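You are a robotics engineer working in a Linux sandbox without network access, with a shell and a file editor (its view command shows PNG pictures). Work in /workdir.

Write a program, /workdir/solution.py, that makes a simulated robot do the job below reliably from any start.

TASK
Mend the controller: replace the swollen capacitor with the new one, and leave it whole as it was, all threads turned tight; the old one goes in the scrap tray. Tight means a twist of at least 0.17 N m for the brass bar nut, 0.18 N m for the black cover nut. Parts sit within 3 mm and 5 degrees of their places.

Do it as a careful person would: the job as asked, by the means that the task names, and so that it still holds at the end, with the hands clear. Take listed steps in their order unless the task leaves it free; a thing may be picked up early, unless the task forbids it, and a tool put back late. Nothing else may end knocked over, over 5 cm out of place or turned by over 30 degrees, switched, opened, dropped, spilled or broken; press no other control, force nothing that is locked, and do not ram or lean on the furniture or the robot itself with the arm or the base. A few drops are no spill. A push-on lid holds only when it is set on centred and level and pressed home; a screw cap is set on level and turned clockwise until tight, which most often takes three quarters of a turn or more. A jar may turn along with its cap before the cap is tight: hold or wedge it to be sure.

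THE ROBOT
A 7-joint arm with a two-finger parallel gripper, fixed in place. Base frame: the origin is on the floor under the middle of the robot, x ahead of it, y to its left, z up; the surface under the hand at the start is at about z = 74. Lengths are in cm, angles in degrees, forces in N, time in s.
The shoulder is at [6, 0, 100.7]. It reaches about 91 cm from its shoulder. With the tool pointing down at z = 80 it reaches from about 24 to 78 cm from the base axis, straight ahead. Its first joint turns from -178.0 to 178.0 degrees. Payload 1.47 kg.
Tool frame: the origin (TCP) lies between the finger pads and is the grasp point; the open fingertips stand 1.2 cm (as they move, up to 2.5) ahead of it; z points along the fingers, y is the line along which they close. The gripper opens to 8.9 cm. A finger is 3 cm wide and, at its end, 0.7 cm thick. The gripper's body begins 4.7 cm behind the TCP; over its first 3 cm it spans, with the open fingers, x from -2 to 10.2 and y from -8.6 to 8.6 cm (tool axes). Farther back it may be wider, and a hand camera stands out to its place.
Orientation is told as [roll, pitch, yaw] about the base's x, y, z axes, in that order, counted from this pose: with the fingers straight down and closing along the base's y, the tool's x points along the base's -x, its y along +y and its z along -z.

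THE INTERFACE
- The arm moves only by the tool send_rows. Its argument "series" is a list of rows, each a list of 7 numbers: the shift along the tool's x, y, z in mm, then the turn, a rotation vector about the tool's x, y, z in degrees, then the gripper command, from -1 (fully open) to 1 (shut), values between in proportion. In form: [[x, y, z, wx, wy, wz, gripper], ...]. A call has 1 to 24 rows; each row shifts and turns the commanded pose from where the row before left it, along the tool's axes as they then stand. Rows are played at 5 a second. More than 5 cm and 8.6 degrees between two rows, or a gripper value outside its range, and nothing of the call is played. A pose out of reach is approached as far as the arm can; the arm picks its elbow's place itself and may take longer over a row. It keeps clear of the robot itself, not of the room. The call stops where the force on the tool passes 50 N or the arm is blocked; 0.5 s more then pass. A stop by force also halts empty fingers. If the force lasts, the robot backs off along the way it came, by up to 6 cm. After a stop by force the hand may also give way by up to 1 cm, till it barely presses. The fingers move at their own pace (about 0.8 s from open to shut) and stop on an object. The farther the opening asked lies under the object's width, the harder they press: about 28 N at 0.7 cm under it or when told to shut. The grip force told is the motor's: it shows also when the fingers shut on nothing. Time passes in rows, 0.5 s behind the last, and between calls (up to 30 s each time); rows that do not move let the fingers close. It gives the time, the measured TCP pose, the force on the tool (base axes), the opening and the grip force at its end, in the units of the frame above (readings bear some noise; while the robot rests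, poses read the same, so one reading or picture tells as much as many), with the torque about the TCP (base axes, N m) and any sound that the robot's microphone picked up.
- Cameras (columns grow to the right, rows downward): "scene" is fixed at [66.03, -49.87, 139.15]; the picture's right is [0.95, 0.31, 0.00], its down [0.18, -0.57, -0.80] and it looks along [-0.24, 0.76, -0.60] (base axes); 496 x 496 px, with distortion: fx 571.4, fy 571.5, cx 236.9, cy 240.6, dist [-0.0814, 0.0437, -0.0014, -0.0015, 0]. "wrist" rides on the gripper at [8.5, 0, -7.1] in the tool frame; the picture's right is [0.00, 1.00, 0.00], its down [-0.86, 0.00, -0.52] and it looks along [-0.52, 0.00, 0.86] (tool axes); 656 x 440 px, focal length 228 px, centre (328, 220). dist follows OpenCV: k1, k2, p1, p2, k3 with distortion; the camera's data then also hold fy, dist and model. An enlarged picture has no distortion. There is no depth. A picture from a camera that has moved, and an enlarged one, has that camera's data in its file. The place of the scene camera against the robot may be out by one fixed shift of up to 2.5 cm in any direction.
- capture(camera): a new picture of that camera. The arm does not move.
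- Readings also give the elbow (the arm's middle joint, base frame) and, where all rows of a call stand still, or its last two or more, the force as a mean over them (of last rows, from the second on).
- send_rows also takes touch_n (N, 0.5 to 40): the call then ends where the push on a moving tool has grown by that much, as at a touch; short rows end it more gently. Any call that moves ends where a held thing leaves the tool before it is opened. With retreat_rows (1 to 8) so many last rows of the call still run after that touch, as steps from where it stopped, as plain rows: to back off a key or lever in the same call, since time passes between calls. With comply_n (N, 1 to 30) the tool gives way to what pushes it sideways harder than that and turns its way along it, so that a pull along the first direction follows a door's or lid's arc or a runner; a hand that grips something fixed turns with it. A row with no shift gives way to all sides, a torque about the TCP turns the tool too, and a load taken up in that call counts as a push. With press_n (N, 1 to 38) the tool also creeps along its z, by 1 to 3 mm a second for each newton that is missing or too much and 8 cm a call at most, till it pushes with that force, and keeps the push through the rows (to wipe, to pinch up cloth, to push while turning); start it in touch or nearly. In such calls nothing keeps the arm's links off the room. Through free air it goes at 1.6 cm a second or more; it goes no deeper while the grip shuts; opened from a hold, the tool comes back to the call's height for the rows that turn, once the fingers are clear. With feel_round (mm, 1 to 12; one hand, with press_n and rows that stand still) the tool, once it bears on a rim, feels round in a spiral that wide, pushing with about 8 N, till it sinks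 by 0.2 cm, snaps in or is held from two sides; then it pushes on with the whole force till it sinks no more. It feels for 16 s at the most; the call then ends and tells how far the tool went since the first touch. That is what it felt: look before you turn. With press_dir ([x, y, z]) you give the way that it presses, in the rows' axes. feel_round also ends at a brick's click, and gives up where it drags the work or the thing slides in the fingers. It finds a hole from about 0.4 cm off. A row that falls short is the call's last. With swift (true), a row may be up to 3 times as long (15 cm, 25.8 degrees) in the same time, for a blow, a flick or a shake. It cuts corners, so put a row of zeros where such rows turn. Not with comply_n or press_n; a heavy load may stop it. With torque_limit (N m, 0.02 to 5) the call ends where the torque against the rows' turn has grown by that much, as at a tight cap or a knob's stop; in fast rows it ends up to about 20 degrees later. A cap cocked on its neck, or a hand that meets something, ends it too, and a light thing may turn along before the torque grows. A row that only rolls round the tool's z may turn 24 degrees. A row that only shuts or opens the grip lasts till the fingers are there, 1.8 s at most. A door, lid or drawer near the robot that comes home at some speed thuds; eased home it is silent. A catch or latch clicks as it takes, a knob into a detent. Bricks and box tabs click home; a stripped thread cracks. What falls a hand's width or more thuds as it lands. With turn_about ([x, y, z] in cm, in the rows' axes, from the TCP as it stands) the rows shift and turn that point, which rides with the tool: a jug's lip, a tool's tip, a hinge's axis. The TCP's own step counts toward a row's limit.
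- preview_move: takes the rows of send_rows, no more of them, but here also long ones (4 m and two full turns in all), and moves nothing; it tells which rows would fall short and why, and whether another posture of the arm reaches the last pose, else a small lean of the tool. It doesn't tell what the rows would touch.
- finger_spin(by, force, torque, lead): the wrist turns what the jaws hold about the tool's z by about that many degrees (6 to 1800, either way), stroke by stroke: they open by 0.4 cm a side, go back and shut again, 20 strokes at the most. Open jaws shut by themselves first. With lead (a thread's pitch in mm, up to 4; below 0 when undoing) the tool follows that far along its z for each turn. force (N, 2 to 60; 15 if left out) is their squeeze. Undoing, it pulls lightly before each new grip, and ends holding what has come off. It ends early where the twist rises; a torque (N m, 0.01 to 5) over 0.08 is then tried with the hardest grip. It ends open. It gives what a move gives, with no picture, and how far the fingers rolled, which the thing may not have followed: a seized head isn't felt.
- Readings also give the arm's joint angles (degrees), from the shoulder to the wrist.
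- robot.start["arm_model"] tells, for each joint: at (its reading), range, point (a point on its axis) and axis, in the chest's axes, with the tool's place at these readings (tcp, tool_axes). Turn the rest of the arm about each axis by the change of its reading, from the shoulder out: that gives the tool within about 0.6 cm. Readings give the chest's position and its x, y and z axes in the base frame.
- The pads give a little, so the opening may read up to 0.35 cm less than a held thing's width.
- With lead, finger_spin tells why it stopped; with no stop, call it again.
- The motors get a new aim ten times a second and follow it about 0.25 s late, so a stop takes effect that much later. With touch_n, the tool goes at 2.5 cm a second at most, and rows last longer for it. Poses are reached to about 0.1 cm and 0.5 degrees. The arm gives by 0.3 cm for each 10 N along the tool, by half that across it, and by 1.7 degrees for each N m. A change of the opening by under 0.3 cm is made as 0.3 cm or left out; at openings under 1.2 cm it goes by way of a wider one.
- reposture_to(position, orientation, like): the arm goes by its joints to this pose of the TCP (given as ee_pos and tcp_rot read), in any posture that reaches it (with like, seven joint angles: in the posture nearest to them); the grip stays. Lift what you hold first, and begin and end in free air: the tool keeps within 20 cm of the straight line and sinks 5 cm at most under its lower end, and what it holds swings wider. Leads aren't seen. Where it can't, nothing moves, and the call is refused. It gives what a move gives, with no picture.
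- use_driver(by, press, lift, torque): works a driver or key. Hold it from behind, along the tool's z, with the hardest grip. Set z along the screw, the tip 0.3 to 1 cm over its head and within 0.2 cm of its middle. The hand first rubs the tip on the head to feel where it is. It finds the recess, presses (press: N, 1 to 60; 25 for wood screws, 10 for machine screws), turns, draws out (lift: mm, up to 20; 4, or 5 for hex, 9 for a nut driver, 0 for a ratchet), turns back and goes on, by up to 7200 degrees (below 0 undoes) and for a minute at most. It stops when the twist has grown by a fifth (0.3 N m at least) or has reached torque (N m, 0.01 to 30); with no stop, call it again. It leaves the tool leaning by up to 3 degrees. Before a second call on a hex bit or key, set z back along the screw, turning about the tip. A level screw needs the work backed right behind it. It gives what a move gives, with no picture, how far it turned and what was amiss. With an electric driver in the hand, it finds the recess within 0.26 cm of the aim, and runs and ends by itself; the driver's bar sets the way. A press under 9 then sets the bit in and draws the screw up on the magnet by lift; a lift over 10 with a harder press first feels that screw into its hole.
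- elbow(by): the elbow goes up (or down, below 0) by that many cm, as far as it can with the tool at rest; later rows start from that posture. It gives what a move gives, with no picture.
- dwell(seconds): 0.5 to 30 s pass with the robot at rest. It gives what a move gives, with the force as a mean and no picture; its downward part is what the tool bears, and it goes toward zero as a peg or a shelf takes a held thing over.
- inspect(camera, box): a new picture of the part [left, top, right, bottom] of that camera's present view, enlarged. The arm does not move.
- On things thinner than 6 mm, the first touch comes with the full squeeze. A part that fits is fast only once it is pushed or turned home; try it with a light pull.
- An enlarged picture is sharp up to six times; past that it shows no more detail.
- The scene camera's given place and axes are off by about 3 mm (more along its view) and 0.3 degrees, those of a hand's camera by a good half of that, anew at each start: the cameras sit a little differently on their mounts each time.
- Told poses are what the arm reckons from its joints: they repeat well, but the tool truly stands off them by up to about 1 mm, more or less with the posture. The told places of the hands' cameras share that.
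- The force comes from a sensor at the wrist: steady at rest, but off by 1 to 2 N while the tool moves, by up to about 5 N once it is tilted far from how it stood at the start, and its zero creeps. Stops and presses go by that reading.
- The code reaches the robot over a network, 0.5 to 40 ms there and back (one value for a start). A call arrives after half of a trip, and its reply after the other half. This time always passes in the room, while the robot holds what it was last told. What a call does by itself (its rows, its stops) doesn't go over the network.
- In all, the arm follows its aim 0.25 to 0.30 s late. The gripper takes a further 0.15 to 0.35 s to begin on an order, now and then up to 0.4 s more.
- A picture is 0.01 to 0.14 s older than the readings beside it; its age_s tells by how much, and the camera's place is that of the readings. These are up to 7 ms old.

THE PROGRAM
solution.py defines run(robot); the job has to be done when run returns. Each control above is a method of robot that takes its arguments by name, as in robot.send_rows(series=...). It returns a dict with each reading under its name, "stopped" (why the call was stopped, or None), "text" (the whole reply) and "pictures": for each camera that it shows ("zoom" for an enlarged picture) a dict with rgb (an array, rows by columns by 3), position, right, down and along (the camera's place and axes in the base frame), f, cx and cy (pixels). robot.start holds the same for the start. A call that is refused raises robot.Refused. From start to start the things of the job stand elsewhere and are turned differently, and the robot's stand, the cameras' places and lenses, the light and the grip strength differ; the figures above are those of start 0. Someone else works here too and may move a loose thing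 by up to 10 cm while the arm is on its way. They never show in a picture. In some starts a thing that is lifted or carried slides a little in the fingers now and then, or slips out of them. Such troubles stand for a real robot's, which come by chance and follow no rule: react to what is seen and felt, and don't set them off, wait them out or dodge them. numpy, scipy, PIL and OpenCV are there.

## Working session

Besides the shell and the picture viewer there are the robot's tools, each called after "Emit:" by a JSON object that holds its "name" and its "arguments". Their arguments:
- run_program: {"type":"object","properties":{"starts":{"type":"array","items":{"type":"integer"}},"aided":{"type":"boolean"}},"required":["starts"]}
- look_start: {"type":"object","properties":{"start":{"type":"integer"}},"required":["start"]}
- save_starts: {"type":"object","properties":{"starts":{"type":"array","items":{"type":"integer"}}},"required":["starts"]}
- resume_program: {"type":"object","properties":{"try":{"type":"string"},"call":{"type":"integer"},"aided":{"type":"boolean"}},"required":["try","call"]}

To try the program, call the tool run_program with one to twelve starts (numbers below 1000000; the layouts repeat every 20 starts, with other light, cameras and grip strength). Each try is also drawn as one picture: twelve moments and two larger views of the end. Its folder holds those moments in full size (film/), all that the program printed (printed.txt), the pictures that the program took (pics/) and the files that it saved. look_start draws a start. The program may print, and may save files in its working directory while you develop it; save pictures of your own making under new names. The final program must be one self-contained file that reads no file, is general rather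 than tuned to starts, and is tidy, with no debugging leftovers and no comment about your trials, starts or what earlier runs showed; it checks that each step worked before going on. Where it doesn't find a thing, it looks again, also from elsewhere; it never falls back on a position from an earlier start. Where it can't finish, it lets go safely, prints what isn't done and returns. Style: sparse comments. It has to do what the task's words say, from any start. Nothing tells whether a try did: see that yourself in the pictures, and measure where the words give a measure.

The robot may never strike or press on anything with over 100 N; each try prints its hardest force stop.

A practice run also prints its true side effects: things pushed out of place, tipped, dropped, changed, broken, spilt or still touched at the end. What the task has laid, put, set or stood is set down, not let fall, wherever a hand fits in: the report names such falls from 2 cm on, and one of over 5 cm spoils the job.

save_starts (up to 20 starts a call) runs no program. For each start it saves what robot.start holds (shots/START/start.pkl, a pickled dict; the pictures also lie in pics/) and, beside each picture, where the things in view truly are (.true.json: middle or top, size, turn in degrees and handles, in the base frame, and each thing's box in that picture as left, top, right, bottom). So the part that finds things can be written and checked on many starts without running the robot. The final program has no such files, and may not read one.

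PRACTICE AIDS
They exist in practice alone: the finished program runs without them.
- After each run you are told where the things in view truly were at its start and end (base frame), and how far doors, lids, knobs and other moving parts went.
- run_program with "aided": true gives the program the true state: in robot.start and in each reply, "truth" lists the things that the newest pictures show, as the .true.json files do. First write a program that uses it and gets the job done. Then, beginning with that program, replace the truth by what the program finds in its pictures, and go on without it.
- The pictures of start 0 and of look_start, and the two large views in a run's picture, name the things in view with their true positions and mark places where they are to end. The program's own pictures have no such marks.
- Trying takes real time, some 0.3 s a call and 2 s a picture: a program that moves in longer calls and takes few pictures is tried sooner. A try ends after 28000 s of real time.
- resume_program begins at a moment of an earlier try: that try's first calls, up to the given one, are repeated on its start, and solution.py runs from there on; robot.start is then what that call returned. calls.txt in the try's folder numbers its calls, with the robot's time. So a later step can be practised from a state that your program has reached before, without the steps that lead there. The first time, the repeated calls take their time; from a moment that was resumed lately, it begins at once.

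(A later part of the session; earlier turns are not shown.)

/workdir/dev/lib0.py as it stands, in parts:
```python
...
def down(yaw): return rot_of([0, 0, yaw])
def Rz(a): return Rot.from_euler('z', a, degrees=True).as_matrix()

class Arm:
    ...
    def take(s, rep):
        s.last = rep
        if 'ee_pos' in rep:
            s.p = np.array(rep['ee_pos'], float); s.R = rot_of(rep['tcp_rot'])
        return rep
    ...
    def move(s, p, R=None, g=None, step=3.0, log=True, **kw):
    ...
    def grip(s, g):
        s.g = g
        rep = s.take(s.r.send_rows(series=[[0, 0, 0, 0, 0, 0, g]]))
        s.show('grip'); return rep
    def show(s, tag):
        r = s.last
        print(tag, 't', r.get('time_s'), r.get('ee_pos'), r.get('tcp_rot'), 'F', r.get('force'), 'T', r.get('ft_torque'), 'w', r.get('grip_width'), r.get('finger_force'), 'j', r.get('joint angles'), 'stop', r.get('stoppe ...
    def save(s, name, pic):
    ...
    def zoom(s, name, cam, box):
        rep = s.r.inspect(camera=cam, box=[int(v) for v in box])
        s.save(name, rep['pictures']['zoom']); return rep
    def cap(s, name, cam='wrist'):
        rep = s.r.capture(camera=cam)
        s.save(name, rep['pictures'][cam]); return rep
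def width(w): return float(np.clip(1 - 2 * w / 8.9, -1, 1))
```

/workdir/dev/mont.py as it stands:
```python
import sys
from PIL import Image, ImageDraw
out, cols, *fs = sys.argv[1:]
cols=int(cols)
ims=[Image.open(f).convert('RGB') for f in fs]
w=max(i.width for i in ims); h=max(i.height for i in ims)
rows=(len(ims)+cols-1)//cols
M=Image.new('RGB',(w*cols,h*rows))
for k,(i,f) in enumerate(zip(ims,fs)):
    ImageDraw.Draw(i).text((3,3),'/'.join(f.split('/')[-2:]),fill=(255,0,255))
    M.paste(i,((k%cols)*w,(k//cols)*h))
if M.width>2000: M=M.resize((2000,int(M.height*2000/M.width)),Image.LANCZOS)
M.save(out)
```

View /workdir/pics/a.png

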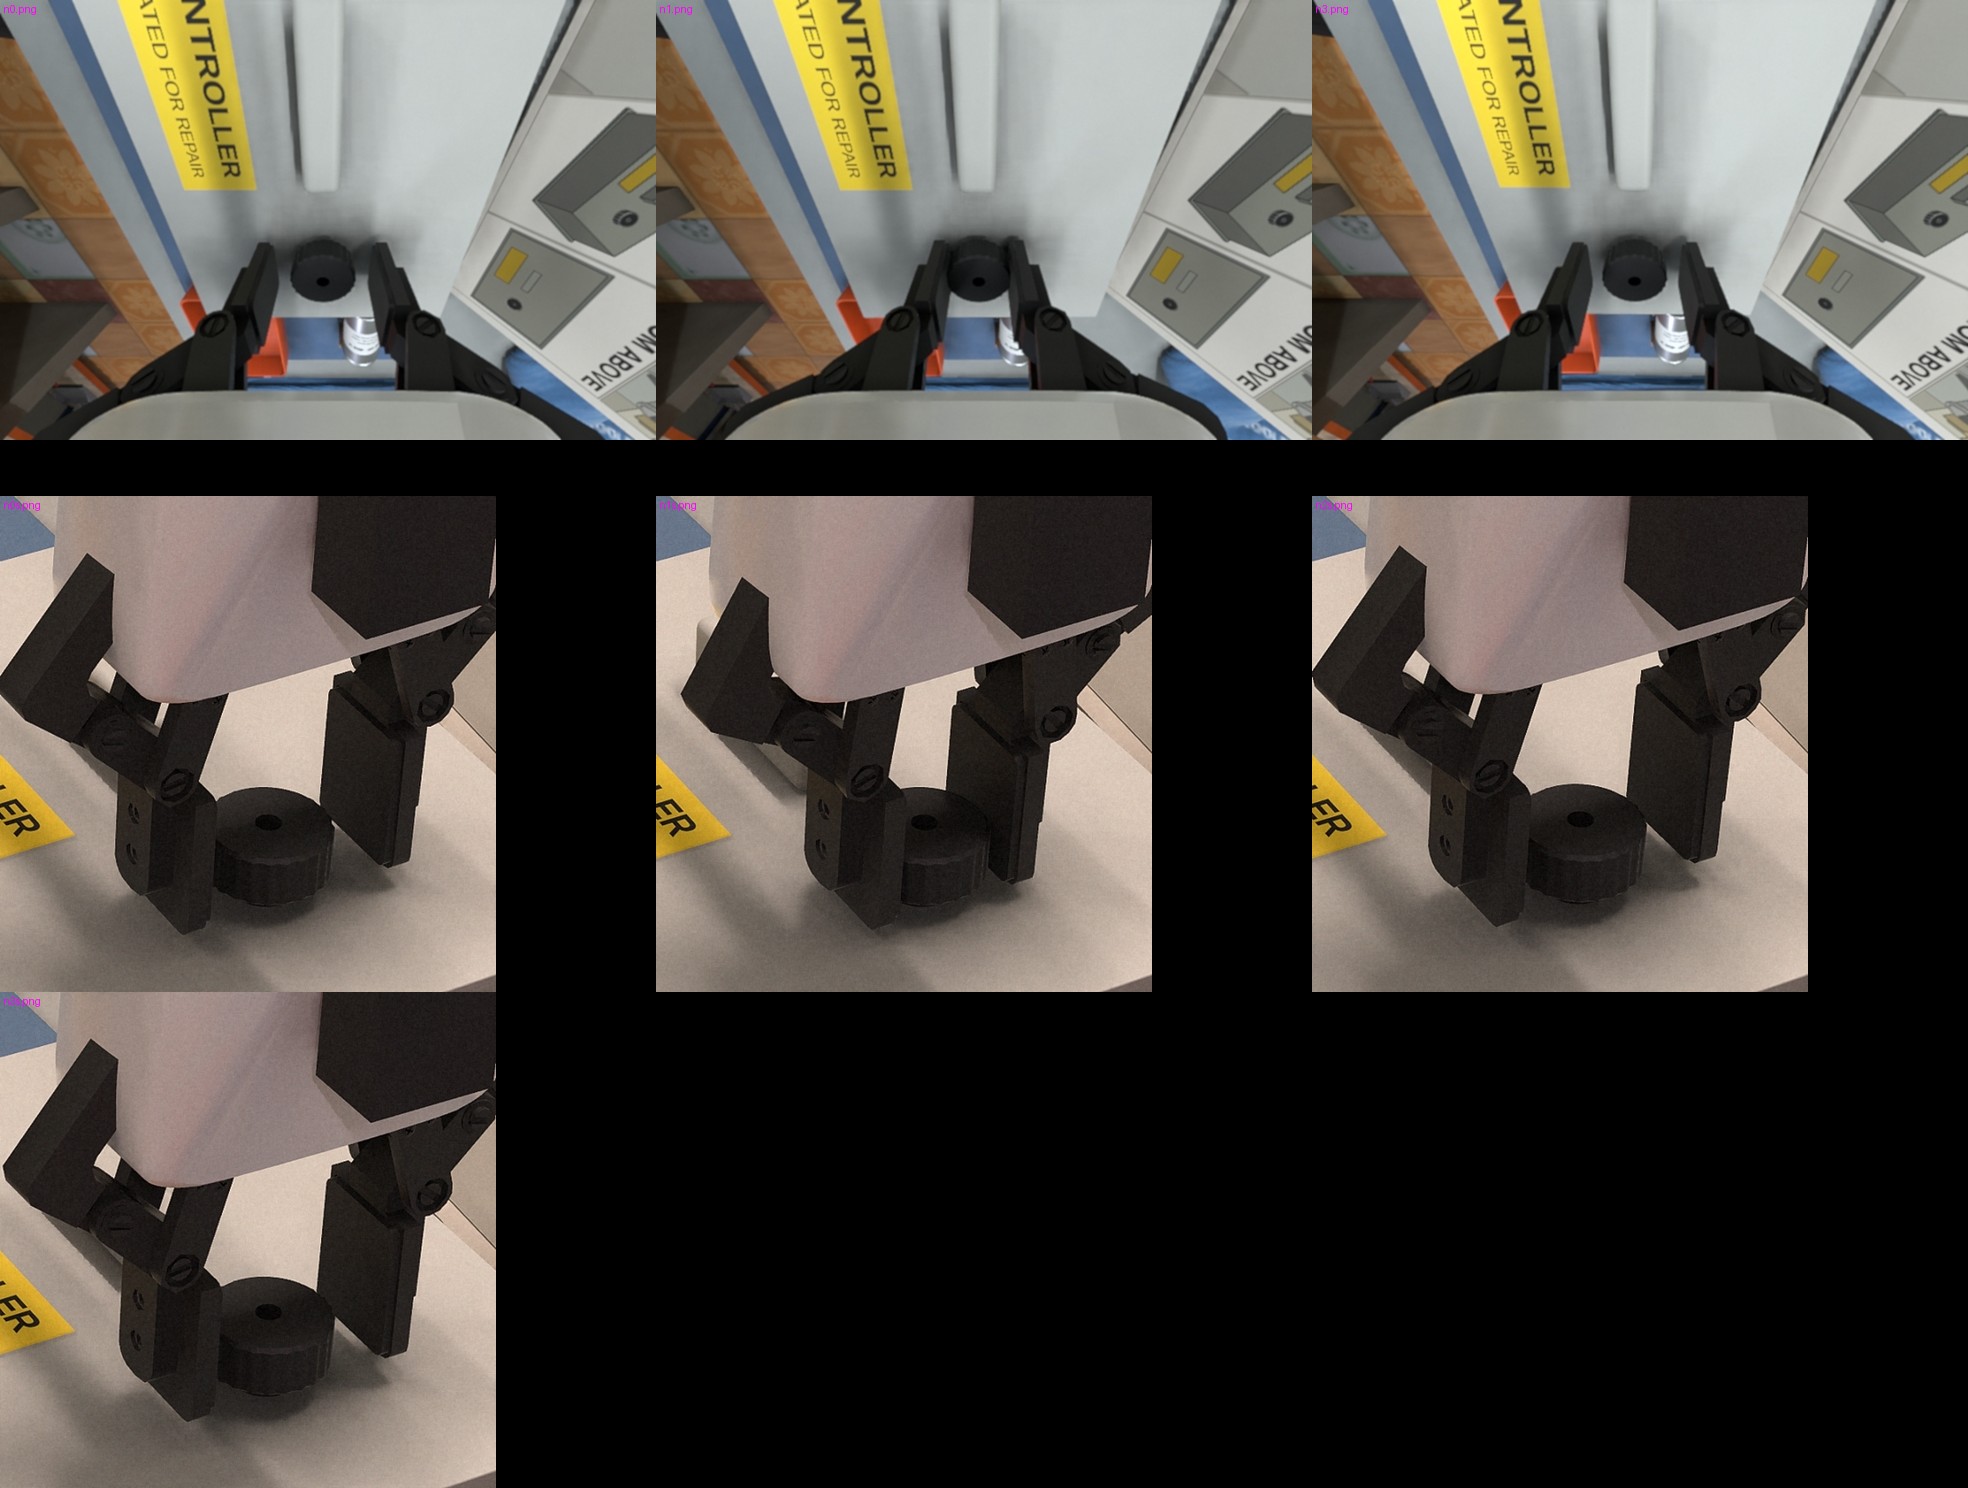

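```bash
cd /workdir; tail -8 runs/003_start0/calls.txt; cat dev/lib0.py > solution.py; cat >> solution.py <<'EOF'

def run(robot):
    a = Arm(robot)
    c = np.array([48.7, 23.8, 0]); yaw = -45
    K = lambda x, y, z: c + Rz(yaw) @ np.array([x, y, z])
    D = down(yaw)
    def tr(n): print([t for t in a.r.capture(camera='scene')['truth'] if n in t['name']])
    for i in range(8):
        rep = a.take(robot.finger_spin(by=-360, force=30, lead=-1.0)); print(rep['text'].replace('\n', '; '))
        tr('nut')
        if rep['grip_width'] < 3.5: break
    a.g = 1
    a.cap('n4')
    a.move(a.p + [0, 0, 3], D)
    a.cap('n5')
    a.zoom('n5s', 'scene', [255, 180, 335, 260])
    a.move(K(5.5, 0, 94), D)
    a.move(K(5.5, -13, 94), D)
    a.move(K(5.5, -13, 79), D)
    a.move(K(5.5, -13, 76), D, step=0.2, touch_n=2)
    a.grip(width(5))
    a.move(K(5.5, -13, 95), D)
    a.cap('n6')
    a.move(K(5.5, 0, 95), D)
    a.zoom('stud', 'wrist', [270, 150, 390, 270])
    a.move(K(-2.1, 0, 95), D, g=width(4))
    a.zoom('handle', 'wrist', [230, 130, 430, 290])
    a.move(K(-2.1, 0, 87.4), D)
    a.grip(1)
    a.move(K(-2.1, 0, 89), D, step=0.5)
    a.take(robot.dwell(seconds=0.5)); a.show('dwell')
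    tr('cover')
    a.move(K(-2.1, 0, 100), D, step=1)
    a.cap('c1'); a.cap('c1s', 'scene')
    tr('cover')
    a.move(K(-26.5, -3, 100), D, step=2)
    a.move(K(-26.5, -3, 88.5), D, step=2)
    a.move(K(-26.5, -3, 85), D, step=0.2, touch_n=3)
    tr('cover')
    a.grip(width(4))
    a.move(K(-26.5, -3, 98), D)
    a.move(K(0, 0, 98), D, g=-1)
    rep = a.cap('in0'); print(rep['truth'])
    a.zoom('in0z', 'wrist', [220, 60, 440, 300])
    a.zoom('in0s', 'scene', [195, 195, 365, 345])
EOF
```

```text
44 51.2 s capture
45 51.3 s inspect
46 85.5 s finger_spin
47 85.5 s inspect
48 120.4 s finger_spin
49 120.5 s inspect
50 120.5 s capture
51 120.5 s capture
```

Emit:
{"name": "resume_program", "arguments": {"try": "003_start0", "call": 48, "aided": true}}

```text
start 0: the program ran to its end; ended at 291 s after 42 calls; force stops 1, the hardest at 125 N; side effects: none; picture: runs/004_start0/film.png
truly, at the start (base frame, cm): new capacitor middle [68.2, 10.6, 77.5], turned 45.0 degrees; controller cover middle [48.7, 23.8, 81.1], turned -45.0 degrees; black cover nut middle [52.6, 19.9, 85.5], turned -45.0 degrees; scrap tray top [58.6, -0.9, 75.3], turned -45.0 degrees; blue kit board middle [45.8, 22.4, 76.0], turned -45.0 degrees; controller chassis middle [48.7, 23.8, 80.1], turned -45.0 degrees
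truly, at the end (base frame, cm): new capacitor middle [68.2, 10.6, 77.5], turned 45.0 degrees; red clamp bar middle [46.1, 24.3, 81.4], turned -45.0 degrees; controller cover middle [29.4, 38.9, 80.5], turned -45.0 degrees; brass bar nut middle [43.1, 21.3, 81.7], turned -45.0 degrees; black cover nut middle [43.6, 10.7, 75.9], turned -46.0 degrees; swollen capacitor middle [45.2, 25.2, 78.1], turned 45.0 degrees; scrap tray top [58.6, -0.9, 75.3], turned -45.0 degrees; controller chassis middle [48.7, 23.8, 80.1], turned -45.0 degrees; blue kit board middle [45.8, 22.4, 76.0], turned -45.0 degrees; controller leaflet middle [66.1, 43.1, 87.3], turned -50.0 degrees; scrap tray middle [58.6, -0.9, 76.6], turned -45.0 degrees
8.3 j [22.9, 7.2, 39.3, 127.5, -6.2, 47.2, -68.6] stop stopped in row 11: the force on the tool changed by as much as was asked; the commanded pose now lies on the row's line, as far along as the tool got
[{'name': 'controller cover', 'centre': [29.3, 38.9, 80.5], 'size': [22.0, 16.0, 11.2], 'yaw': -45.0, 'tilt': 0, 'foot_top_z': [74.9, 86.2], 'handles': [[27.9, 40.4, 85.1]]}, {'name': 'black cover nut', 'centre': [43.6, 10.7, 75.9], 'size': [3.2, 3.2, 2.0], 'yaw': -46.0, 'tilt': 0, 'foot_top_z': [74.9, 76.9]}]
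grip t 287.1 [27.86, 40.38, 86.92] [-0.1, -0.1, -45.1] F [0.1, 0.0, 0.1] T [0.0, 0.02, 0.0] w 3.96 0.1 j [22.9, 7.2, 39.3, 127.5, -6.3, 47.3, -68.6] stop None
move t 288.5 [27.81, 40.41, 97.97] [0.2, 0.0, -44.6] F [0.1, 0.1, 0.0] T [-0.01, 0.01, -0.01] w 3.96 0.0 j [21.7, -3.3, 39.1, 117.7, 2.2, 64.7, -75.5] stop None
move t 290.8 [48.72, 23.75, 97.91] [0.0, 0.2, -45.3] F [0.6, 0.1, 0.1] T [-0.01, 0.08, 0.0] w 8.88 0.1 j [7.6, 3.5, 21.9, 111.1, -1.3, 65.7, -104.7] stop None
[{'name': 'new capacitor', 'centre': [68.2, 10.6, 77.5], 'size': [4.5, 4.4, 10.2], 'yaw': 45.0, 'tilt': 90, 'foot_top_z': [75.3, 79.7]}, {'name': 'red clamp bar', 'centre': [46.1, 24.3, 81.4], 'size': [2.2, 11.0, 2.0], 'yaw': -45.0, 'tilt': 0, 'foot_top_z': [80.4, 82.4]}, {'name': 'controller cover', 'centre': [29.4, 38.9, 80.5], 'size': [22.0, 16.0, 11.2], 'yaw': -45.0, 'tilt': 0, 'foot_top_z': [74.9, 86.1], 'handles': [[27.9, 40.4, 85.1]]}, {'name': 'brass bar nut', 'centre': [43.1, 21.3, 81.7], 'size': [2.5, 2.5, 1.7], 'yaw': -45.0, 'tilt': 0, 'foot_top_z': [80.8, 82.5]}, {'name': 'black cover nut', 'centre': [43.6, 10.7, 75.9], 'size': [3.2, 3.2, 2.0], 'yaw': -46.0, 'tilt': 0, 'foot_top_z': [74.9, 76.9]}, {'name': 'swollen capacitor', 'centre': [45.2, 25.2, 78.1], 'size': [4.5, 4.4, 10.2], 'yaw': 45.0, 'tilt': 90, 'foot_top_z': [75.9, 80.3]}, {'name': 'scrap tray', 'top': [58.6, -0.9, 75.3], 'size': [15.4, 9.4], 'yaw': -45.0}, {'name': 'controller chassis', 'centre': [48.7, 23.8, 80.1], 'size': [23.2, 17.2, 10.4], 'yaw': -45.0, 'tilt': 0, 'foot_top_z': [74.9, 85.3]}, {'name': 'blue kit board', 'centre': [45.8, 22.4, 76.0], 'size': [72.0, 29.0, 4.0], 'yaw': -45.0, 'tilt': 0, 'foot_top_z': [74.0, 78.0]}, {'name': 'controller leaflet', 'centre': [66.1, 43.1, 87.3], 'size': [42.0, 19.3, 26.5], 'yaw':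 -50.0, 'tilt': 0, 'foot_top_z': [74.0, 100.5]}, {'name': 'scrap tray', 'centre': [58.6, -0.9, 76.6], 'size': [16.0, 10.0, 3.5], 'yaw': -45.0, 'tilt': 0, 'foot_top_z': [74.9, 78.4]}]
```

```bash
cd /workdir/runs/004_start0; cut -c1-600 printed.txt | head -60; python3 ../../dev/mont.py ../../pics/a.png 3 n4.png n5.png n5s.png stud.png handle.png c1.png in0.png in0z.png in0s.png
```

```text
time_s: 155.7; ee_pos: [52.55, 19.94, 87.68]; tcp_rot: [0.3, -0.5, -44.5]; force: [0.1, 0.0, -0.1]; mean force: [0.06, -0.04, -0.12]; ft_torque: [0.01, 0.0, -0.01]; grip_width: 4.8; finger_force: 0.0; joint angles: [6.0, 13.2, 18.1, 117.0, -5.7, 50.1, -108.2]; elbow: [17.3, 2.82, 128.1]; chest position: [0.0, 0.01, 100.7]; chest axes: [[1.0, 0.0, 0.0], [0.0, 1.0, 0.0], [0.0, 0.0, 1.0]]; fingers rolled: -360.0; strokes: 3
[{'name': 'black cover nut', 'centre': [52.6, 19.9, 85.8], 'size': [3.2, 3.2, 2.0], 'yaw': -45.0, 'tilt': 0, 'foot_top_z': [84.8, 86.8]}]
time_s: 190.7; ee_pos: [52.45, 19.96, 87.79]; tcp_rot: [0.8, -0.5, -44.5]; force: [0.2, -0.1, 0.1]; mean force: [0.19, -0.04, 0.06]; ft_torque: [0.03, 0.02, -0.01]; grip_width: 4.8; finger_force: 0.0; joint angles: [3.9, 12.9, 20.3, 117.5, -6.0, 49.7, -107.9]; elbow: [17.19, 2.6, 128.2]; chest position: [0.0, 0.01, 100.7]; chest axes: [[1.0, 0.0, 0.0], [0.0, 1.0, 0.0], [0.0, 0.0, 1.0]]; fingers rolled: -360.0; strokes: 3
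[{'name': 'black cover nut', 'centre': [52.6, 19.9, 85.9], 'size': [3.2, 3.2, 2.0], 'yaw': -45.0, 'tilt': 0, 'foot_top_z': [84.9, 86.9]}]
time_s: 225.0; ee_pos: [52.5, 19.93, 87.92]; tcp_rot: [0.8, -0.2, -44.2]; force: [0.0, 0.0, 0.0]; mean force: [0.1, 0.09, -0.01]; ft_torque: [0.02, 0.0, -0.01]; grip_width: 4.8; finger_force: 0.0; joint angles: [2.9, 12.9, 21.3, 117.3, -5.9, 49.9, -108.4]; elbow: [17.19, 2.5, 128.2]; chest position: [0.0, 0.01, 100.7]; chest axes: [[1.0, 0.0, 0.0], [0.0, 1.0, 0.0], [0.0, 0.0, 1.0]]; fingers rolled: -360.0; strokes: 3
[{'name': 'black cover nut', 'centre': [52.6, 19.9, 86.0], 'size': [3.2, 3.2, 2.0], 'yaw': -45.0, 'tilt': 0, 'foot_top_z': [85.0, 87.0]}]
time_s: 257.5; ee_pos: [52.45, 19.96, 88.52]; tcp_rot: [0.9, 0.2, -43.7]; force: [0.1, 0.0, -0.1]; ft_torque: [0.0, 0.01, 0.0]; grip_width: 3.2; finger_force: 28.0; joint angles: [1.9, 12.4, 22.2, 116.9, -5.3, 50.9, -109.4]; elbow: [17.01, 2.3, 128.3]; chest position: [0.0, 0.01, 100.7]; chest axes: [[1.0, 0.0, 0.0], [0.0, 1.0, 0.0], [0.0, 0.0, 1.0]]; fingers rolled: -360.0; strokes: 3; stopped: it has come off its thread and is still held
[{'name': 'black cover nut', 'centre': [52.5, 19.9, 86.6], 'size': [3.2, 3.2, 2.0], 'yaw': -44.0, 'tilt': 1, 'foot_top_z': [85.6, 87.6]}]
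move t 258.3 [52.46, 19.94, 91.47] [-0.1, 0.0, -44.9] F [0.0, 0.1, 0.0] T [-0.03, 0.01, -0.02] w 3.2 28.1 j [2.1, 10.6, 22.4, 113.7, -4.9, 56.7, -108.3] stop None
move t 259.1 [52.62, 19.98, 93.98] [-0.1, 0.0, -44.9] F [0.2, 0.4, -0.3] T [-0.06, 0.03, -0.02] w 3.2 27.7 j [1.9, 9.2, 22.5, 111.1, -4.1, 60.5, -108.9] stop None
move t 260.8 [43.3, 10.71, 93.99] [-0.1, 0.0, -44.9] F [0.2, 0.1, -0.1] T [0.0, 0.02, 0.0] w 3.2 27.9 j [-2.1, -14.4, 17.2, 135.9, 4.9, 58.0, -123.1] stop None
move t 262.5 [43.6, 10.89, 81.2] [0.3, 0.0, -44.9] F [0.3, 0.2, 0.0] T [-0.01, 0.0, 0.0] w 3.2 27.9 j [-1.9, 1.2, 18.0, 144.8, -0.4, 33.8, -118.6] stop stopped in row 5: the force on the tool passed its limit at 125 N (the readings are from after the stop); the commanded pose is now the measured one
move t 263.2 [43.6, 10.89, 81.21] [0.1, 0.0, -45.0] F [0.0, 0.0, -0.1] T [0.0, 0.0, 0.0] w 3.2 27.9 j [-1.9, 1.3, 18.0, 144.6, -0.7, 34.1, -118.4] stop stopped in row 1: the force on the tool changed by as much as was asked; the commanded pose now lies on the row's line, as far along as the tool got
grip t 264.4 [43.24, 10.52, 81.14] [0.6, 0.2, -45.0] F [-7.9, -7.6, 3.2] T [0.39, -0.35, 0.08] w 4.8 0.1 j [-2.2, 0.5, 17.8, 145.9, 0.5, 33.2, -119.8] stop None
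move t 265.9 [43.83, 11.18, 95.1] [-0.6, -0.1, -44.9] F [0.1, -0.2, -0.3] T [0.05, 0.0, 0.0] w 5.0 0.0 j [-0.8, -13.5, 16.5, 133.1, 3.9, 60.4, -121.8] stop None
move t 267.5 [52.65, 19.93, 94.96] [-0.4, -0.2, -44.9] F [0.4, 0.2, -0.3] T [-0.02, 0.06, 0.0] w 5.0 0.0 j [3.2, 8.8, 21.3, 109.8, -4.0, 62.4, -109.0] stop None
move t 268.7 [47.18, 25.31, 94.98] [0.2, 0.0, -45.0] F [-0.1, 0.3, -0.2] T [-0.02, -0.02, -0.01] w 4.0 0.1 j [7.2, 3.8, 24.9, 115.9, -1.8, 60.5, -102.0] stop None
move t 269.9 [47.18, 25.32, 87.47] [0.2, 0.0, -45.0] F [0.1, 0.0, 0.2] T [0.0, -0.01, -0.01] w 4.0 0.1 j [7.9, 9.9, 24.4, 122.1, -5.3, 48.9, -99.6] stop None
grip t 271.2 [47.16, 25.31, 87.45] [0.2, 0.0, -45.0] F [0.8, 0.0, 0.1] T [0.16, 0.07, 0.0] w 1.4 28.1 j [7.9, 9.8, 24.4, 122.1, -5.3, 48.8, -99.6] stop None
move t 273.4 [47.23, 25.25, 88.98] [0.1, 0.2, -45.0] F [0.0, -0.1, -2.6] T [0.06, 0.04, 0.0] w 1.4 27.9 j [7.6, 8.5, 24.5, 121.0, -4.3, 51.3, -100.4] stop None
dwell t 274.4 [47.23, 25.26, 88.99] [0.2, 0.1, -45.0] F [0.0, -0.1, -2.7] T [0.05, 0.03, -0.01] w 1.4 27.7 j [7.6, 8.5, 24.5, 121.0, -4.3, 51.3, -100.4] stop None
[{'name': 'controller cover', 'centre': [48.7, 23.8, 82.6], 'size': [22.0, 16.0, 11.2], 'yaw': -45.0, 'tilt': 0, 'foot_top_z': [77.0, 88.2], 'handles': [[47.2, 25.2, 87.2]]}, {'name': 'black cover nut', 'centre': [43.6, 10.7, 75.9], 'size': [3.2, 3.2, 2.0], 'yaw': -46.0, 'tilt': 0, 'foot_top_z': [74.9, 76.9]}]
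move t 278.1 [47.32, 25.25, 100.02] [-0.4, 0.0, -45.0] F [0.2, -0.1, -2.7] T [0.06, 0.05, 0.0] w 1.4 27.2 j [7.2, 2.2, 24.7, 109.1, -1.1, 69.3, -102.7] stop None
[{'name': 'controller cover', 'centre': [48.8, 23.7, 93.6], 'size': [22.0, 16.0, 11.2], 'yaw': -45.0, 'tilt': 1, 'foot_top_z': [88.0, 99.3], 'handles': [[47.3, 25.2, 98.2]]}, {'name': 'black cover nut', 'centre': [43.6, 10.7, 75.9], 'size': [3.2, 3.2, 2.0], 'yaw': -46.0, 'tilt': 0, 'foot_top_z': [74.9, 76.9]}]
move t 281.3 [27.9, 40.53, 100.03] [0.2, 0.2, -45.1] F [0.2, 0.1, -2.3] T [0.02, 0.06, 0.01] w 1.4 28.4 j [21.3, -4.0, 39.1, 115.0, 2.9, 67.9, -75.5] stop None
move t 283.1 [27.83, 40.4, 88.49] [-0.1, -0.1, -45.2] F [0.0, -0.1, -2.6] T [0.05, 0.05, 0.0] w 1.4 28.3 j [22.6, 5.3, 39.6, 126.4, -4.4, 49.8, -69.9] stop None
move t 285.8 [27.86, 40.38, 86.91] [-0.1, -0.1, -45.1] F [0.2, 0.0, -2.2] T [0.02, 0.06, -0.01] w 1.4 28.3 j [22.9, 7.2, 39.3, 127.5, -6.2, 47.2, -68.6] stop stopped in row 11: the force on the tool changed by as much as was asked; the commanded pose now lies on the row's line, as far along as the tool got
[{'name': 'controller cover', 'centre': [29.3, 38.9, 80.5], 'size': [22.0, 16.0, 11.2], 'yaw': -45.0, 'tilt': 0, 'foot_top_z': [74.9, 86.2], 'handles': [[27.9, 40.4, 85.1]]}, {'name': 'black cover nut', 'centre': [43.6, 10.7, 75.9], 'size': [3.2, 3.2, 2.0], 'yaw': -46.0, 'tilt': 0, 'foot_top_z': [74.9, 76.9]}]
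grip t 287.1 [27.86, 40.38, 86.92] [-0.1, -0.1, -45.1] F [0.1, 0.0, 0.1] T [0.0, 0.02, 0.0] w 3.96 0.1 j [22.9, 7.2, 39.3, 127.5, -6.3, 47.3, -68.6] stop None
move t 288.5 [27.81, 40.41, 97.97] [0.2, 0.0, -44.6] F [0.1, 0.1, 0.0] T [-0.01, 0.01, -0.01] w 3.96 0.0 j [21.7, -3.3, 39.1, 117.7, 2.2, 64.7, -75.5] stop None
move t 290.8 [48.72, 23.75, 97.91] [0.0, 0.2, -45.3] F [0.6, 0.1, 0.1] T [-0.01, 0.08, 0.0] w 8.88 0.1 j [7.6, 3.5, 21.9, 111.1, -1.3, 65.7, -104.7] stop None
[{'name': 'new capacitor', 'centre': [68.2, 10.6, 77.5], 'size': [4.5, 4.4, 10.2], 'yaw': 45.0, 'tilt': 90, 'foot_top_z': [75.3, 79.7]}, {'name': 'red clamp bar', 'centre': [46.1, 24.3, 81.4], 'size': [2.2, 11.0, 2.0], 'yaw': -45.0, 'tilt': 0, 'foot_top_z': [80.4, 82.4]}, {'name': 'controller cover', 'centre': [29.4, 38.9, 80.5], 'size': [22.0, 16.0, 11.2], 'yaw': -45.0, 'tilt': 0, 'foot_top_z': [74.9, 86.1], 'handles': [[27.9, 40.4, 85.1]]}, {'name': 'brass bar nut', 'centre': [43.1, 21.3, 81.7], 'size': [2.5, 2.5, 1.7], 'yaw': -45.0, 'tilt': 0, 'foot_top_z': [80.8, 82.5]}, {'name': 'black co
```

View /workdir/pics/a.png

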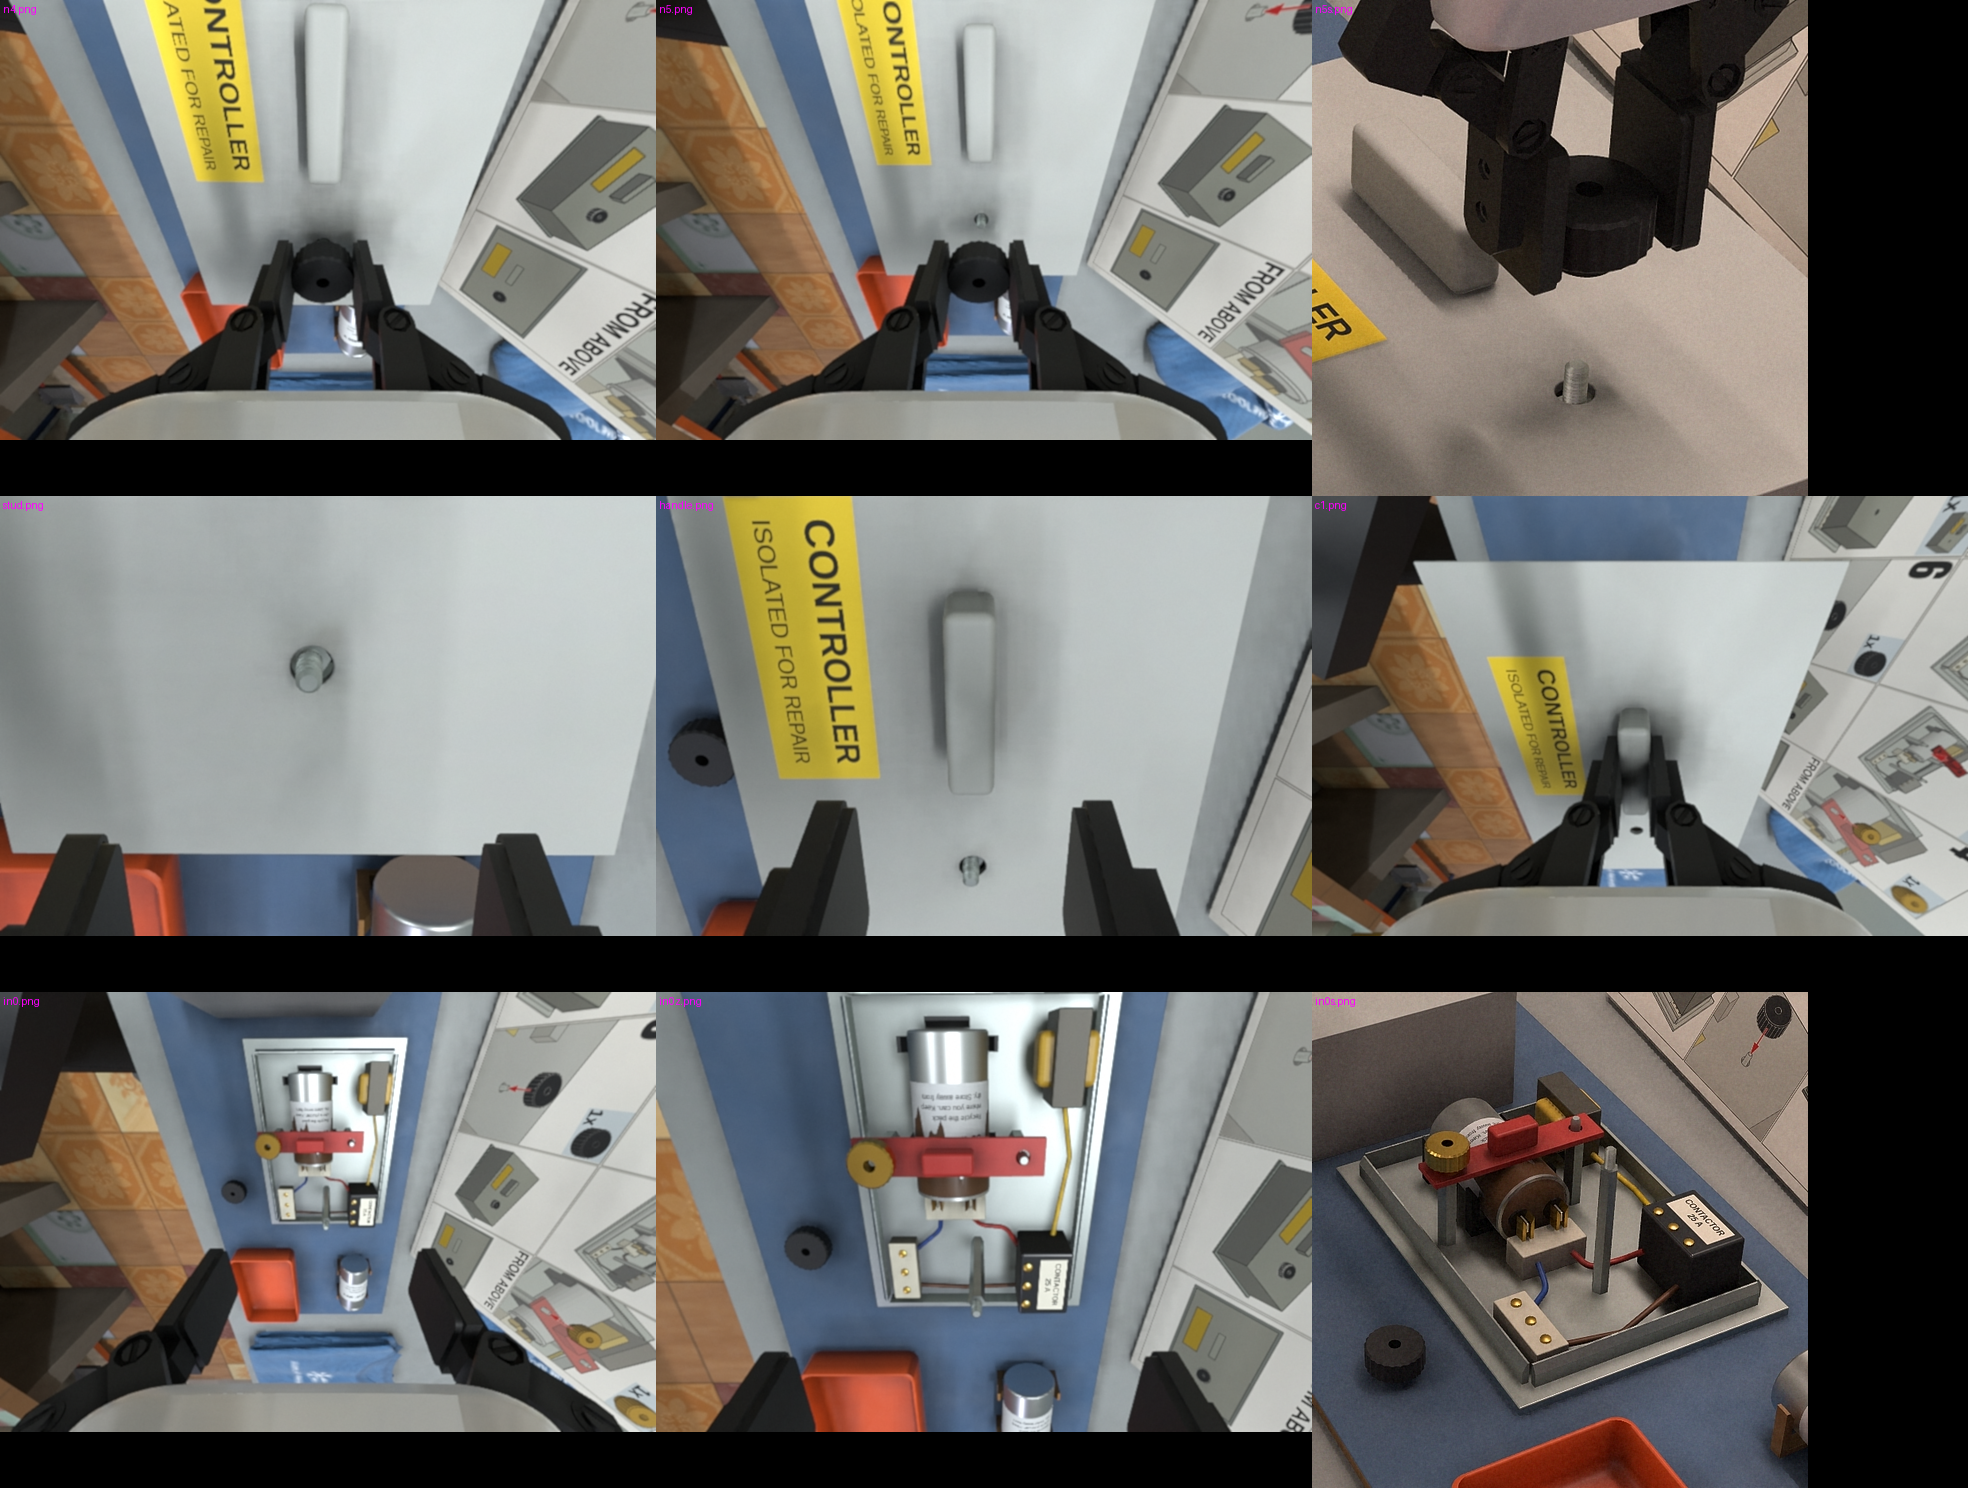

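```bash
cd /workdir; tail -5 runs/004_start0/calls.txt; python3 -c "
import pickle, json, numpy as np
for i in range(20):
    d=pickle.load(open(f'shots/{i}/start.pkl','rb'))
    T={}
    for c in ('scene','wrist'):
        for t in json.load(open(f'shots/{i}/pics/000_{c}.true.json'))['things']: T[t['name']]=t
    ch=T['controller cover']; c=np.array(ch['centre']); c[2]=0; a=np.radians(ch['yaw'])
    R=np.array([[np.cos(a),-np.sin(a),0],[np.sin(a),np.cos(a),0],[0,0,1]])
    s=d['pictures']['scene']; w=d['pictures']['wrist']
    print(i, list(d['pictures']), 'scene',np.round(R.T@(s['position']-c)), s['f'], 'ee',np.round(R.T@(d['ee_pos']-c)), 'wf',w['f'], w['cx'], w['cy'], w.get('dist'), np.round(w['position']-d['ee_pos'],2), w['along'])
"; cat dev/lib0.py > solution.py; cat >> solution.py <<'EOF'

def run(robot):
    a = Arm(robot)
    c = np.array([48.7, 23.8, 0]); yaw = -45
    K = lambda x, y, z: c + Rz(yaw) @ np.array([x, y, z])
    D = down(yaw)
    def tr(n): print([t for t in a.r.capture(camera='scene')['truth'] if n in t['name']])
    def look(name, P, half=60):
        pic = a.r.capture(camera='wrist')['pictures']['wrist']
        d = P - pic['position']; u = pic['cx'] + pic['f'] * (d @ pic['right']) / (d @ pic['along']); v = pic['cy'] + pic['f'] * (d @ pic['down']) / (d @ pic['along'])
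        a.zoom(name, 'wrist', [max(0, u - half * 1.49), max(0, v - half), min(656, u + half * 1.49), min(440, v + half)])
    a.zoom('i0s', 'scene', [220, 220, 310, 310])
    a.move(K(2, -1.5, 90), D); look('i1', K(-1, -1.5, 80), 80)
    a.move(K(10, -1.5, 89), D); look('i2', K(1, -1.5, 78), 60)
    a.move(K(0, -1.5, 90), D)
    a.move(K(0, -1.5, 90), down(yaw - 90)); look('i3', K(-1, -1.5, 80), 80)
    a.move(K(0, -1.5, 90), down(yaw - 179)); look('i4', K(-1, -1.5, 80), 70); look('i4b', K(1, -1.5, 78), 40)
    a.move(K(0, -1.5, 90), down(yaw - 90))
    a.move(K(-2.2, -5.7, 90), D, g=width(4))
    look('b0', K(-2.2, -5.7, 82.5), 40)
    a.move(K(-2.2, -5.7, 83.75), D, step=0.5, touch_n=5)
    a.grip(1)
    a.cap('b1'); a.zoom('b1s', 'scene', [200, 200, 290, 290])
    rep = a.take(robot.finger_spin(by=-1800, force=30, lead=-1.0)); print(rep['text'].replace('\n', '; '))
    tr('brass')
    if rep['grip_width'] > 3:
        rep = a.take(robot.finger_spin(by=-1800, force=30, lead=-1.0)); print(rep['text'].replace('\n', '; '))
    tr('brass')
    a.cap('b2'); a.zoom('b2s', 'scene', [200, 200, 290, 290])
EOF
```

```text
86 288.5 s send_rows
87 290.8 s send_rows
88 290.8 s capture
89 290.8 s inspect
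90 290.9 s inspect
0 ['scene', 'wrist'] scene [ 64. -40. 139.] 571.4 ee [-21. -10. 109.] wf 227.6 328.0 220.0 None [-8.5  -0.04  7.14] [ 0.5167  0.0012 -0.8561]
1 ['scene', 'wrist'] scene [ 76. -51. 173.] 631.6 ee [-21. -22. 108.] wf 227.6 328.0 220.0 None [-8.48 -0.03  7.16] [ 5.166e-01  4.000e-04 -8.562e-01]
2 ['scene', 'wrist'] scene [ 56. -36. 153.] 549.6 ee [ -7. -10. 112.] wf 227.6 328.0 220.0 None [-8.53 -0.07  7.12] [ 0.5187  0.0033 -0.855 ]
3 ['scene', 'wrist'] scene [-43. -42. 141.] 461.1 ee [ 22. -29. 105.] wf 227.6 328.0 220.0 None [-8.49 -0.03  7.13] [ 5.173e-01  5.000e-04 -8.558e-01]
4 ['scene', 'wrist'] scene [-58. -22. 139.] 455.0 ee [ 27. -30. 107.] wf 227.6 328.0 220.0 None [-8.51 -0.05  7.17] [ 0.5167  0.0015 -0.8562]
5 ['scene', 'wrist'] scene [ 88. -72. 150.] 631.6 ee [ 23. -32. 111.] wf 227.6 328.0 220.0 None [-8.5  -0.01  7.14] [ 5.188e-01 -8.000e-04 -8.550e-01]
6 ['scene', 'wrist'] scene [-57. -41. 181.] 631.6 ee [ 15. -14. 103.] wf 227.6 328.0 220.0 None [-8.51 -0.03  7.15] [ 0.518  -0.0012 -0.8553]
7 ['scene', 'wrist'] scene [ 71. -71. 170.] 631.6 ee [ -4. -10. 112.] wf 227.6 328.0 220.0 None [-8.52 -0.08  7.14] [ 5.180e-01 -1.000e-04 -8.555e-01]
8 ['scene', 'wrist'] scene [ 48. -29. 158.] 474.2 ee [-27. -10. 112.] wf 227.6 328.0 220.0 None [-8.5  -0.02  7.14] [ 5.178e-01  8.000e-04 -8.555e-01]
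9 ['scene', 'wrist'] scene [-46. -37. 152.] 433.9 ee [ 32. -27. 108.] wf 227.6 328.0 220.0 None [-8.53 -0.08  7.13] [ 0.5183  0.0056 -0.8551]
10 ['scene', 'wrist'] scene [ 46. -46. 156.] 594.8 ee [-10.  -2. 105.] wf 227.6 328.0 220.0 None [-8.51 -0.03  7.12] [ 5.165e-01 -2.000e-04 -8.563e-01]
11 ['scene', 'wrist'] scene [ 73. -24. 140.] 520.7 ee [  8. -24. 103.] wf 227.6 328.0 220.0 None [-8.48 -0.04  7.17] [ 5.151e-01  4.000e-04 -8.572e-01]
12 ['scene', 'wrist'] scene [-70. -36. 175.] 631.6 ee [  9. -39. 109.] wf 227.6 328.0 220.0 None [-8.51 -0.04  7.15] [ 5.167e-01 -7.000e-04 -8.562e-01]
13 ['scene', 'wrist'] scene [ 66. -38. 132.] 518.0 ee [-23. -14. 108.] wf 227.6 328.0 220.0 None [-8.52 -0.01  7.13] [ 5.183e-01  1.000e-04 -8.552e-01]
14 ['scene', 'wrist'] scene [-54. -25. 144.] 485.8 ee [ -8. -14. 112.] wf 227.6 328.0 220.0 None [-8.53 -0.03  7.13] [ 5.169e-01  6.000e-04 -8.561e-01]
15 ['scene', 'wrist'] scene [ 51. -28. 160.] 555.5 ee [ 23. -38. 109.] wf 227.6 328.0 220.0 None [-8.52 -0.03  7.18] [ 0.5167 -0.0011 -0.8562]
16 ['scene', 'wrist'] scene [ 54. -46. 143.] 575.1 ee [-20. -19. 103.] wf 227.6 328.0 220.0 None [-8.51 -0.02  7.16] [ 5.163e-01  6.000e-04 -8.564e-01]
17 ['scene', 'wrist'] scene [ 88. -64. 150.] 631.6 ee [-31. -24. 112.] wf 227.6 328.0 220.0 None [-8.52  0.01  7.15] [ 5.182e-01 -3.000e-04 -8.552e-01]
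18 ['scene', 'wrist'] scene [-59. -27. 141.] 526.1 ee [-28.  -0. 110.] wf 227.6 328.0 220.0 None [-8.5  -0.07  7.12] [ 5.164e-01  6.000e-04 -8.564e-01]
19 ['scene', 'wrist'] scene [-55. -32. 137.] 440.0 ee [ 24. -25. 103.] wf 227.6 328.0 220.0 None [-8.5  -0.05  7.15] [ 5.166e-01  1.000e-04 -8.562e-01]
```

Emit:
{"name": "resume_program", "arguments": {"try": "004_start0", "call": 87, "aided": true}}

```text
start 0: the program ran to its end; ended at 447 s after 30 calls; force stops 1, the hardest at 125 N; side effects: none; picture: runs/005_start0/film.png
truly, at the start (base frame, cm): new capacitor middle [68.2, 10.6, 77.5], turned 45.0 degrees; controller cover middle [48.7, 23.8, 81.1], turned -45.0 degrees; black cover nut middle [52.6, 19.9, 85.5], turned -45.0 degrees; scrap tray top [58.6, -0.9, 75.3], turned -45.0 degrees; blue kit board middle [45.8, 22.4, 76.0], turned -45.0 degrees; controller chassis middle [48.7, 23.8, 80.1], turned -45.0 degrees
truly, at the end (base frame, cm): new capacitor middle [68.2, 10.6, 77.5], turned 45.0 degrees; red clamp bar middle [46.2, 24.3, 81.4], turned -45.0 degrees; controller cover middle [29.4, 38.9, 80.5], turned -45.0 degrees; brass bar nut middle [43.1, 21.3, 82.0], turned 7.0 degrees; black cover nut middle [43.6, 10.7, 75.9], turned -46.0 degrees; swollen capacitor middle [45.2, 25.1, 78.1], turned 45.0 degrees; scrap tray top [58.6, -0.9, 75.3], turned -45.0 degrees; blue kit board middle [45.9, 22.4, 76.0], turned -45.0 degrees; controller chassis middle [48.7, 23.8, 80.1], turned -45.0 degrees; scrap tray middle [58.6, -0.9, 76.6], turned -45.0 degrees; controller leaflet middle [66.1, 43.1, 87.3], turned -50.0 degrees
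, 114.5, -5.2, 52.9, -113.1] stop None
move t 294.7 [47.59, 22.71, 90.09] [-0.1, 0.1, -44.9] F [0.3, -0.2, 0.0] T [0.02, 0.05, 0.0] w 8.88 0.0 j [7.6, 5.7, 21.4, 122.0, -2.5, 52.9, -104.6] stop None
move t 297.6 [47.62, 22.74, 89.96] [-0.2, 0.0, -135.2] F [0.3, 0.1, 0.1] T [-0.01, 0.03, 0.0] w 8.88 0.0 j [12.1, 5.6, 16.9, 122.2, -1.8, 52.5, -14.9] stop None
move t 300.6 [47.65, 22.74, 89.94] [-0.2, 0.1, 136.4] F [0.3, 0.3, 0.1] T [-0.04, 0.03, 0.0] w 8.88 0.0 j [16.3, 5.4, 12.6, 122.4, -1.5, 52.1, 73.4] stop None
move t 303.7 [47.64, 22.7, 90.03] [0.0, -0.1, -135.0] F [0.2, 0.2, 0.1] T [-0.02, 0.02, 0.0] w 8.88 0.1 j [12.3, 5.5, 16.7, 122.1, -2.0, 52.7, -14.9] stop None
move t 306.6 [43.08, 21.43, 90.07] [0.2, 0.0, -45.2] F [0.2, 0.1, 0.0] T [0.0, 0.01, 0.0] w 3.96 0.1 j [11.9, -3.3, 18.0, 132.1, 1.4, 50.8, -105.8] stop None
move t 310.1 [43.2, 21.27, 84.07] [-0.1, 0.2, -44.8] F [0.3, -0.4, 0.9] T [-0.01, 0.0, -0.01] w 3.96 0.1 j [11.8, 3.7, 17.9, 135.6, -1.6, 41.0, -104.3] stop stopped in row 13: the force on the tool changed by as much as was asked; the commanded pose now lies on the row's line, as far along as the tool got
grip t 311.8 [43.19, 21.26, 84.13] [-0.1, 0.2, -44.8] F [-0.7, -0.6, 2.5] T [-0.09, 0.04, 0.04] w 2.48 27.9 j [11.8, 3.6, 17.9, 135.6, -1.5, 41.1, -104.3] stop None
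time_s: 384.2; ee_pos: [43.15, 21.33, 84.33]; tcp_rot: [0.4, 1.0, 4.8]; force: [0.2, 0.5, 0.1]; mean force: [0.15, 0.43, 0.08]; ft_torque: [-0.07, 0.03, 0.0]; grip_width: 8.63; finger_force: 0.1; joint angles: [9.7, 3.8, 19.9, 134.9, -0.7, 42.3, -154.7]; elbow: [12.5, 2.9, 129.61]; chest position: [0.0, 0.01, 100.7]; chest axes: [[1.0, 0.0, 0.0], [0.0, 1.0, 0.0], [0.0, 0.0, 1.0]]; stops so far: 1, the hardest at 125 N; fingers rolled: -591.0; strokes: 5
[{'name': 'brass bar nut', 'centre': [43.1, 21.3, 81.8], 'size': [2.5, 2.5, 1.7], 'yaw': -174.0, 'tilt': 0, 'foot_top_z': [81.0, 82.7]}]
time_s: 447.1; ee_pos: [43.14, 21.34, 84.5]; tcp_rot: [-0.4, 1.1, 4.7]; force: [0.2, 0.4, -0.2]; mean force: [0.31, 0.39, -0.08]; ft_torque: [-0.06, 0.03, -0.01]; grip_width: 8.63; finger_force: 0.2; joint angles: [9.4, 3.9, 20.5, 134.4, -1.9, 43.2, -153.4]; elbow: [12.5, 2.9, 129.61]; chest position: [0.0, 0.01, 100.7]; chest axes: [[1.0, 0.0, 0.0], [0.0, 1.0, 0.0], [0.0, 0.0, 1.0]]; stops so far: 1, the hardest at 125 N; fingers rolled: -540.0; strokes: 4
[{'name': 'brass bar nut', 'centre': [43.1, 21.3, 82.0], 'size': [2.5, 2.5, 1.7], 'yaw': 7.0, 'tilt': 0, 'foot_top_z': [81.1, 82.8]}]
```

```bash
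cd /workdir/runs/005_start0; python3 ../../dev/mont.py ../../pics/a.png 3 i0s.png i1.png i2.png i3.png i4.png i4b.png b0.png b1.png b1s.png b2.png b2s.png
```

```text
(no output)
```

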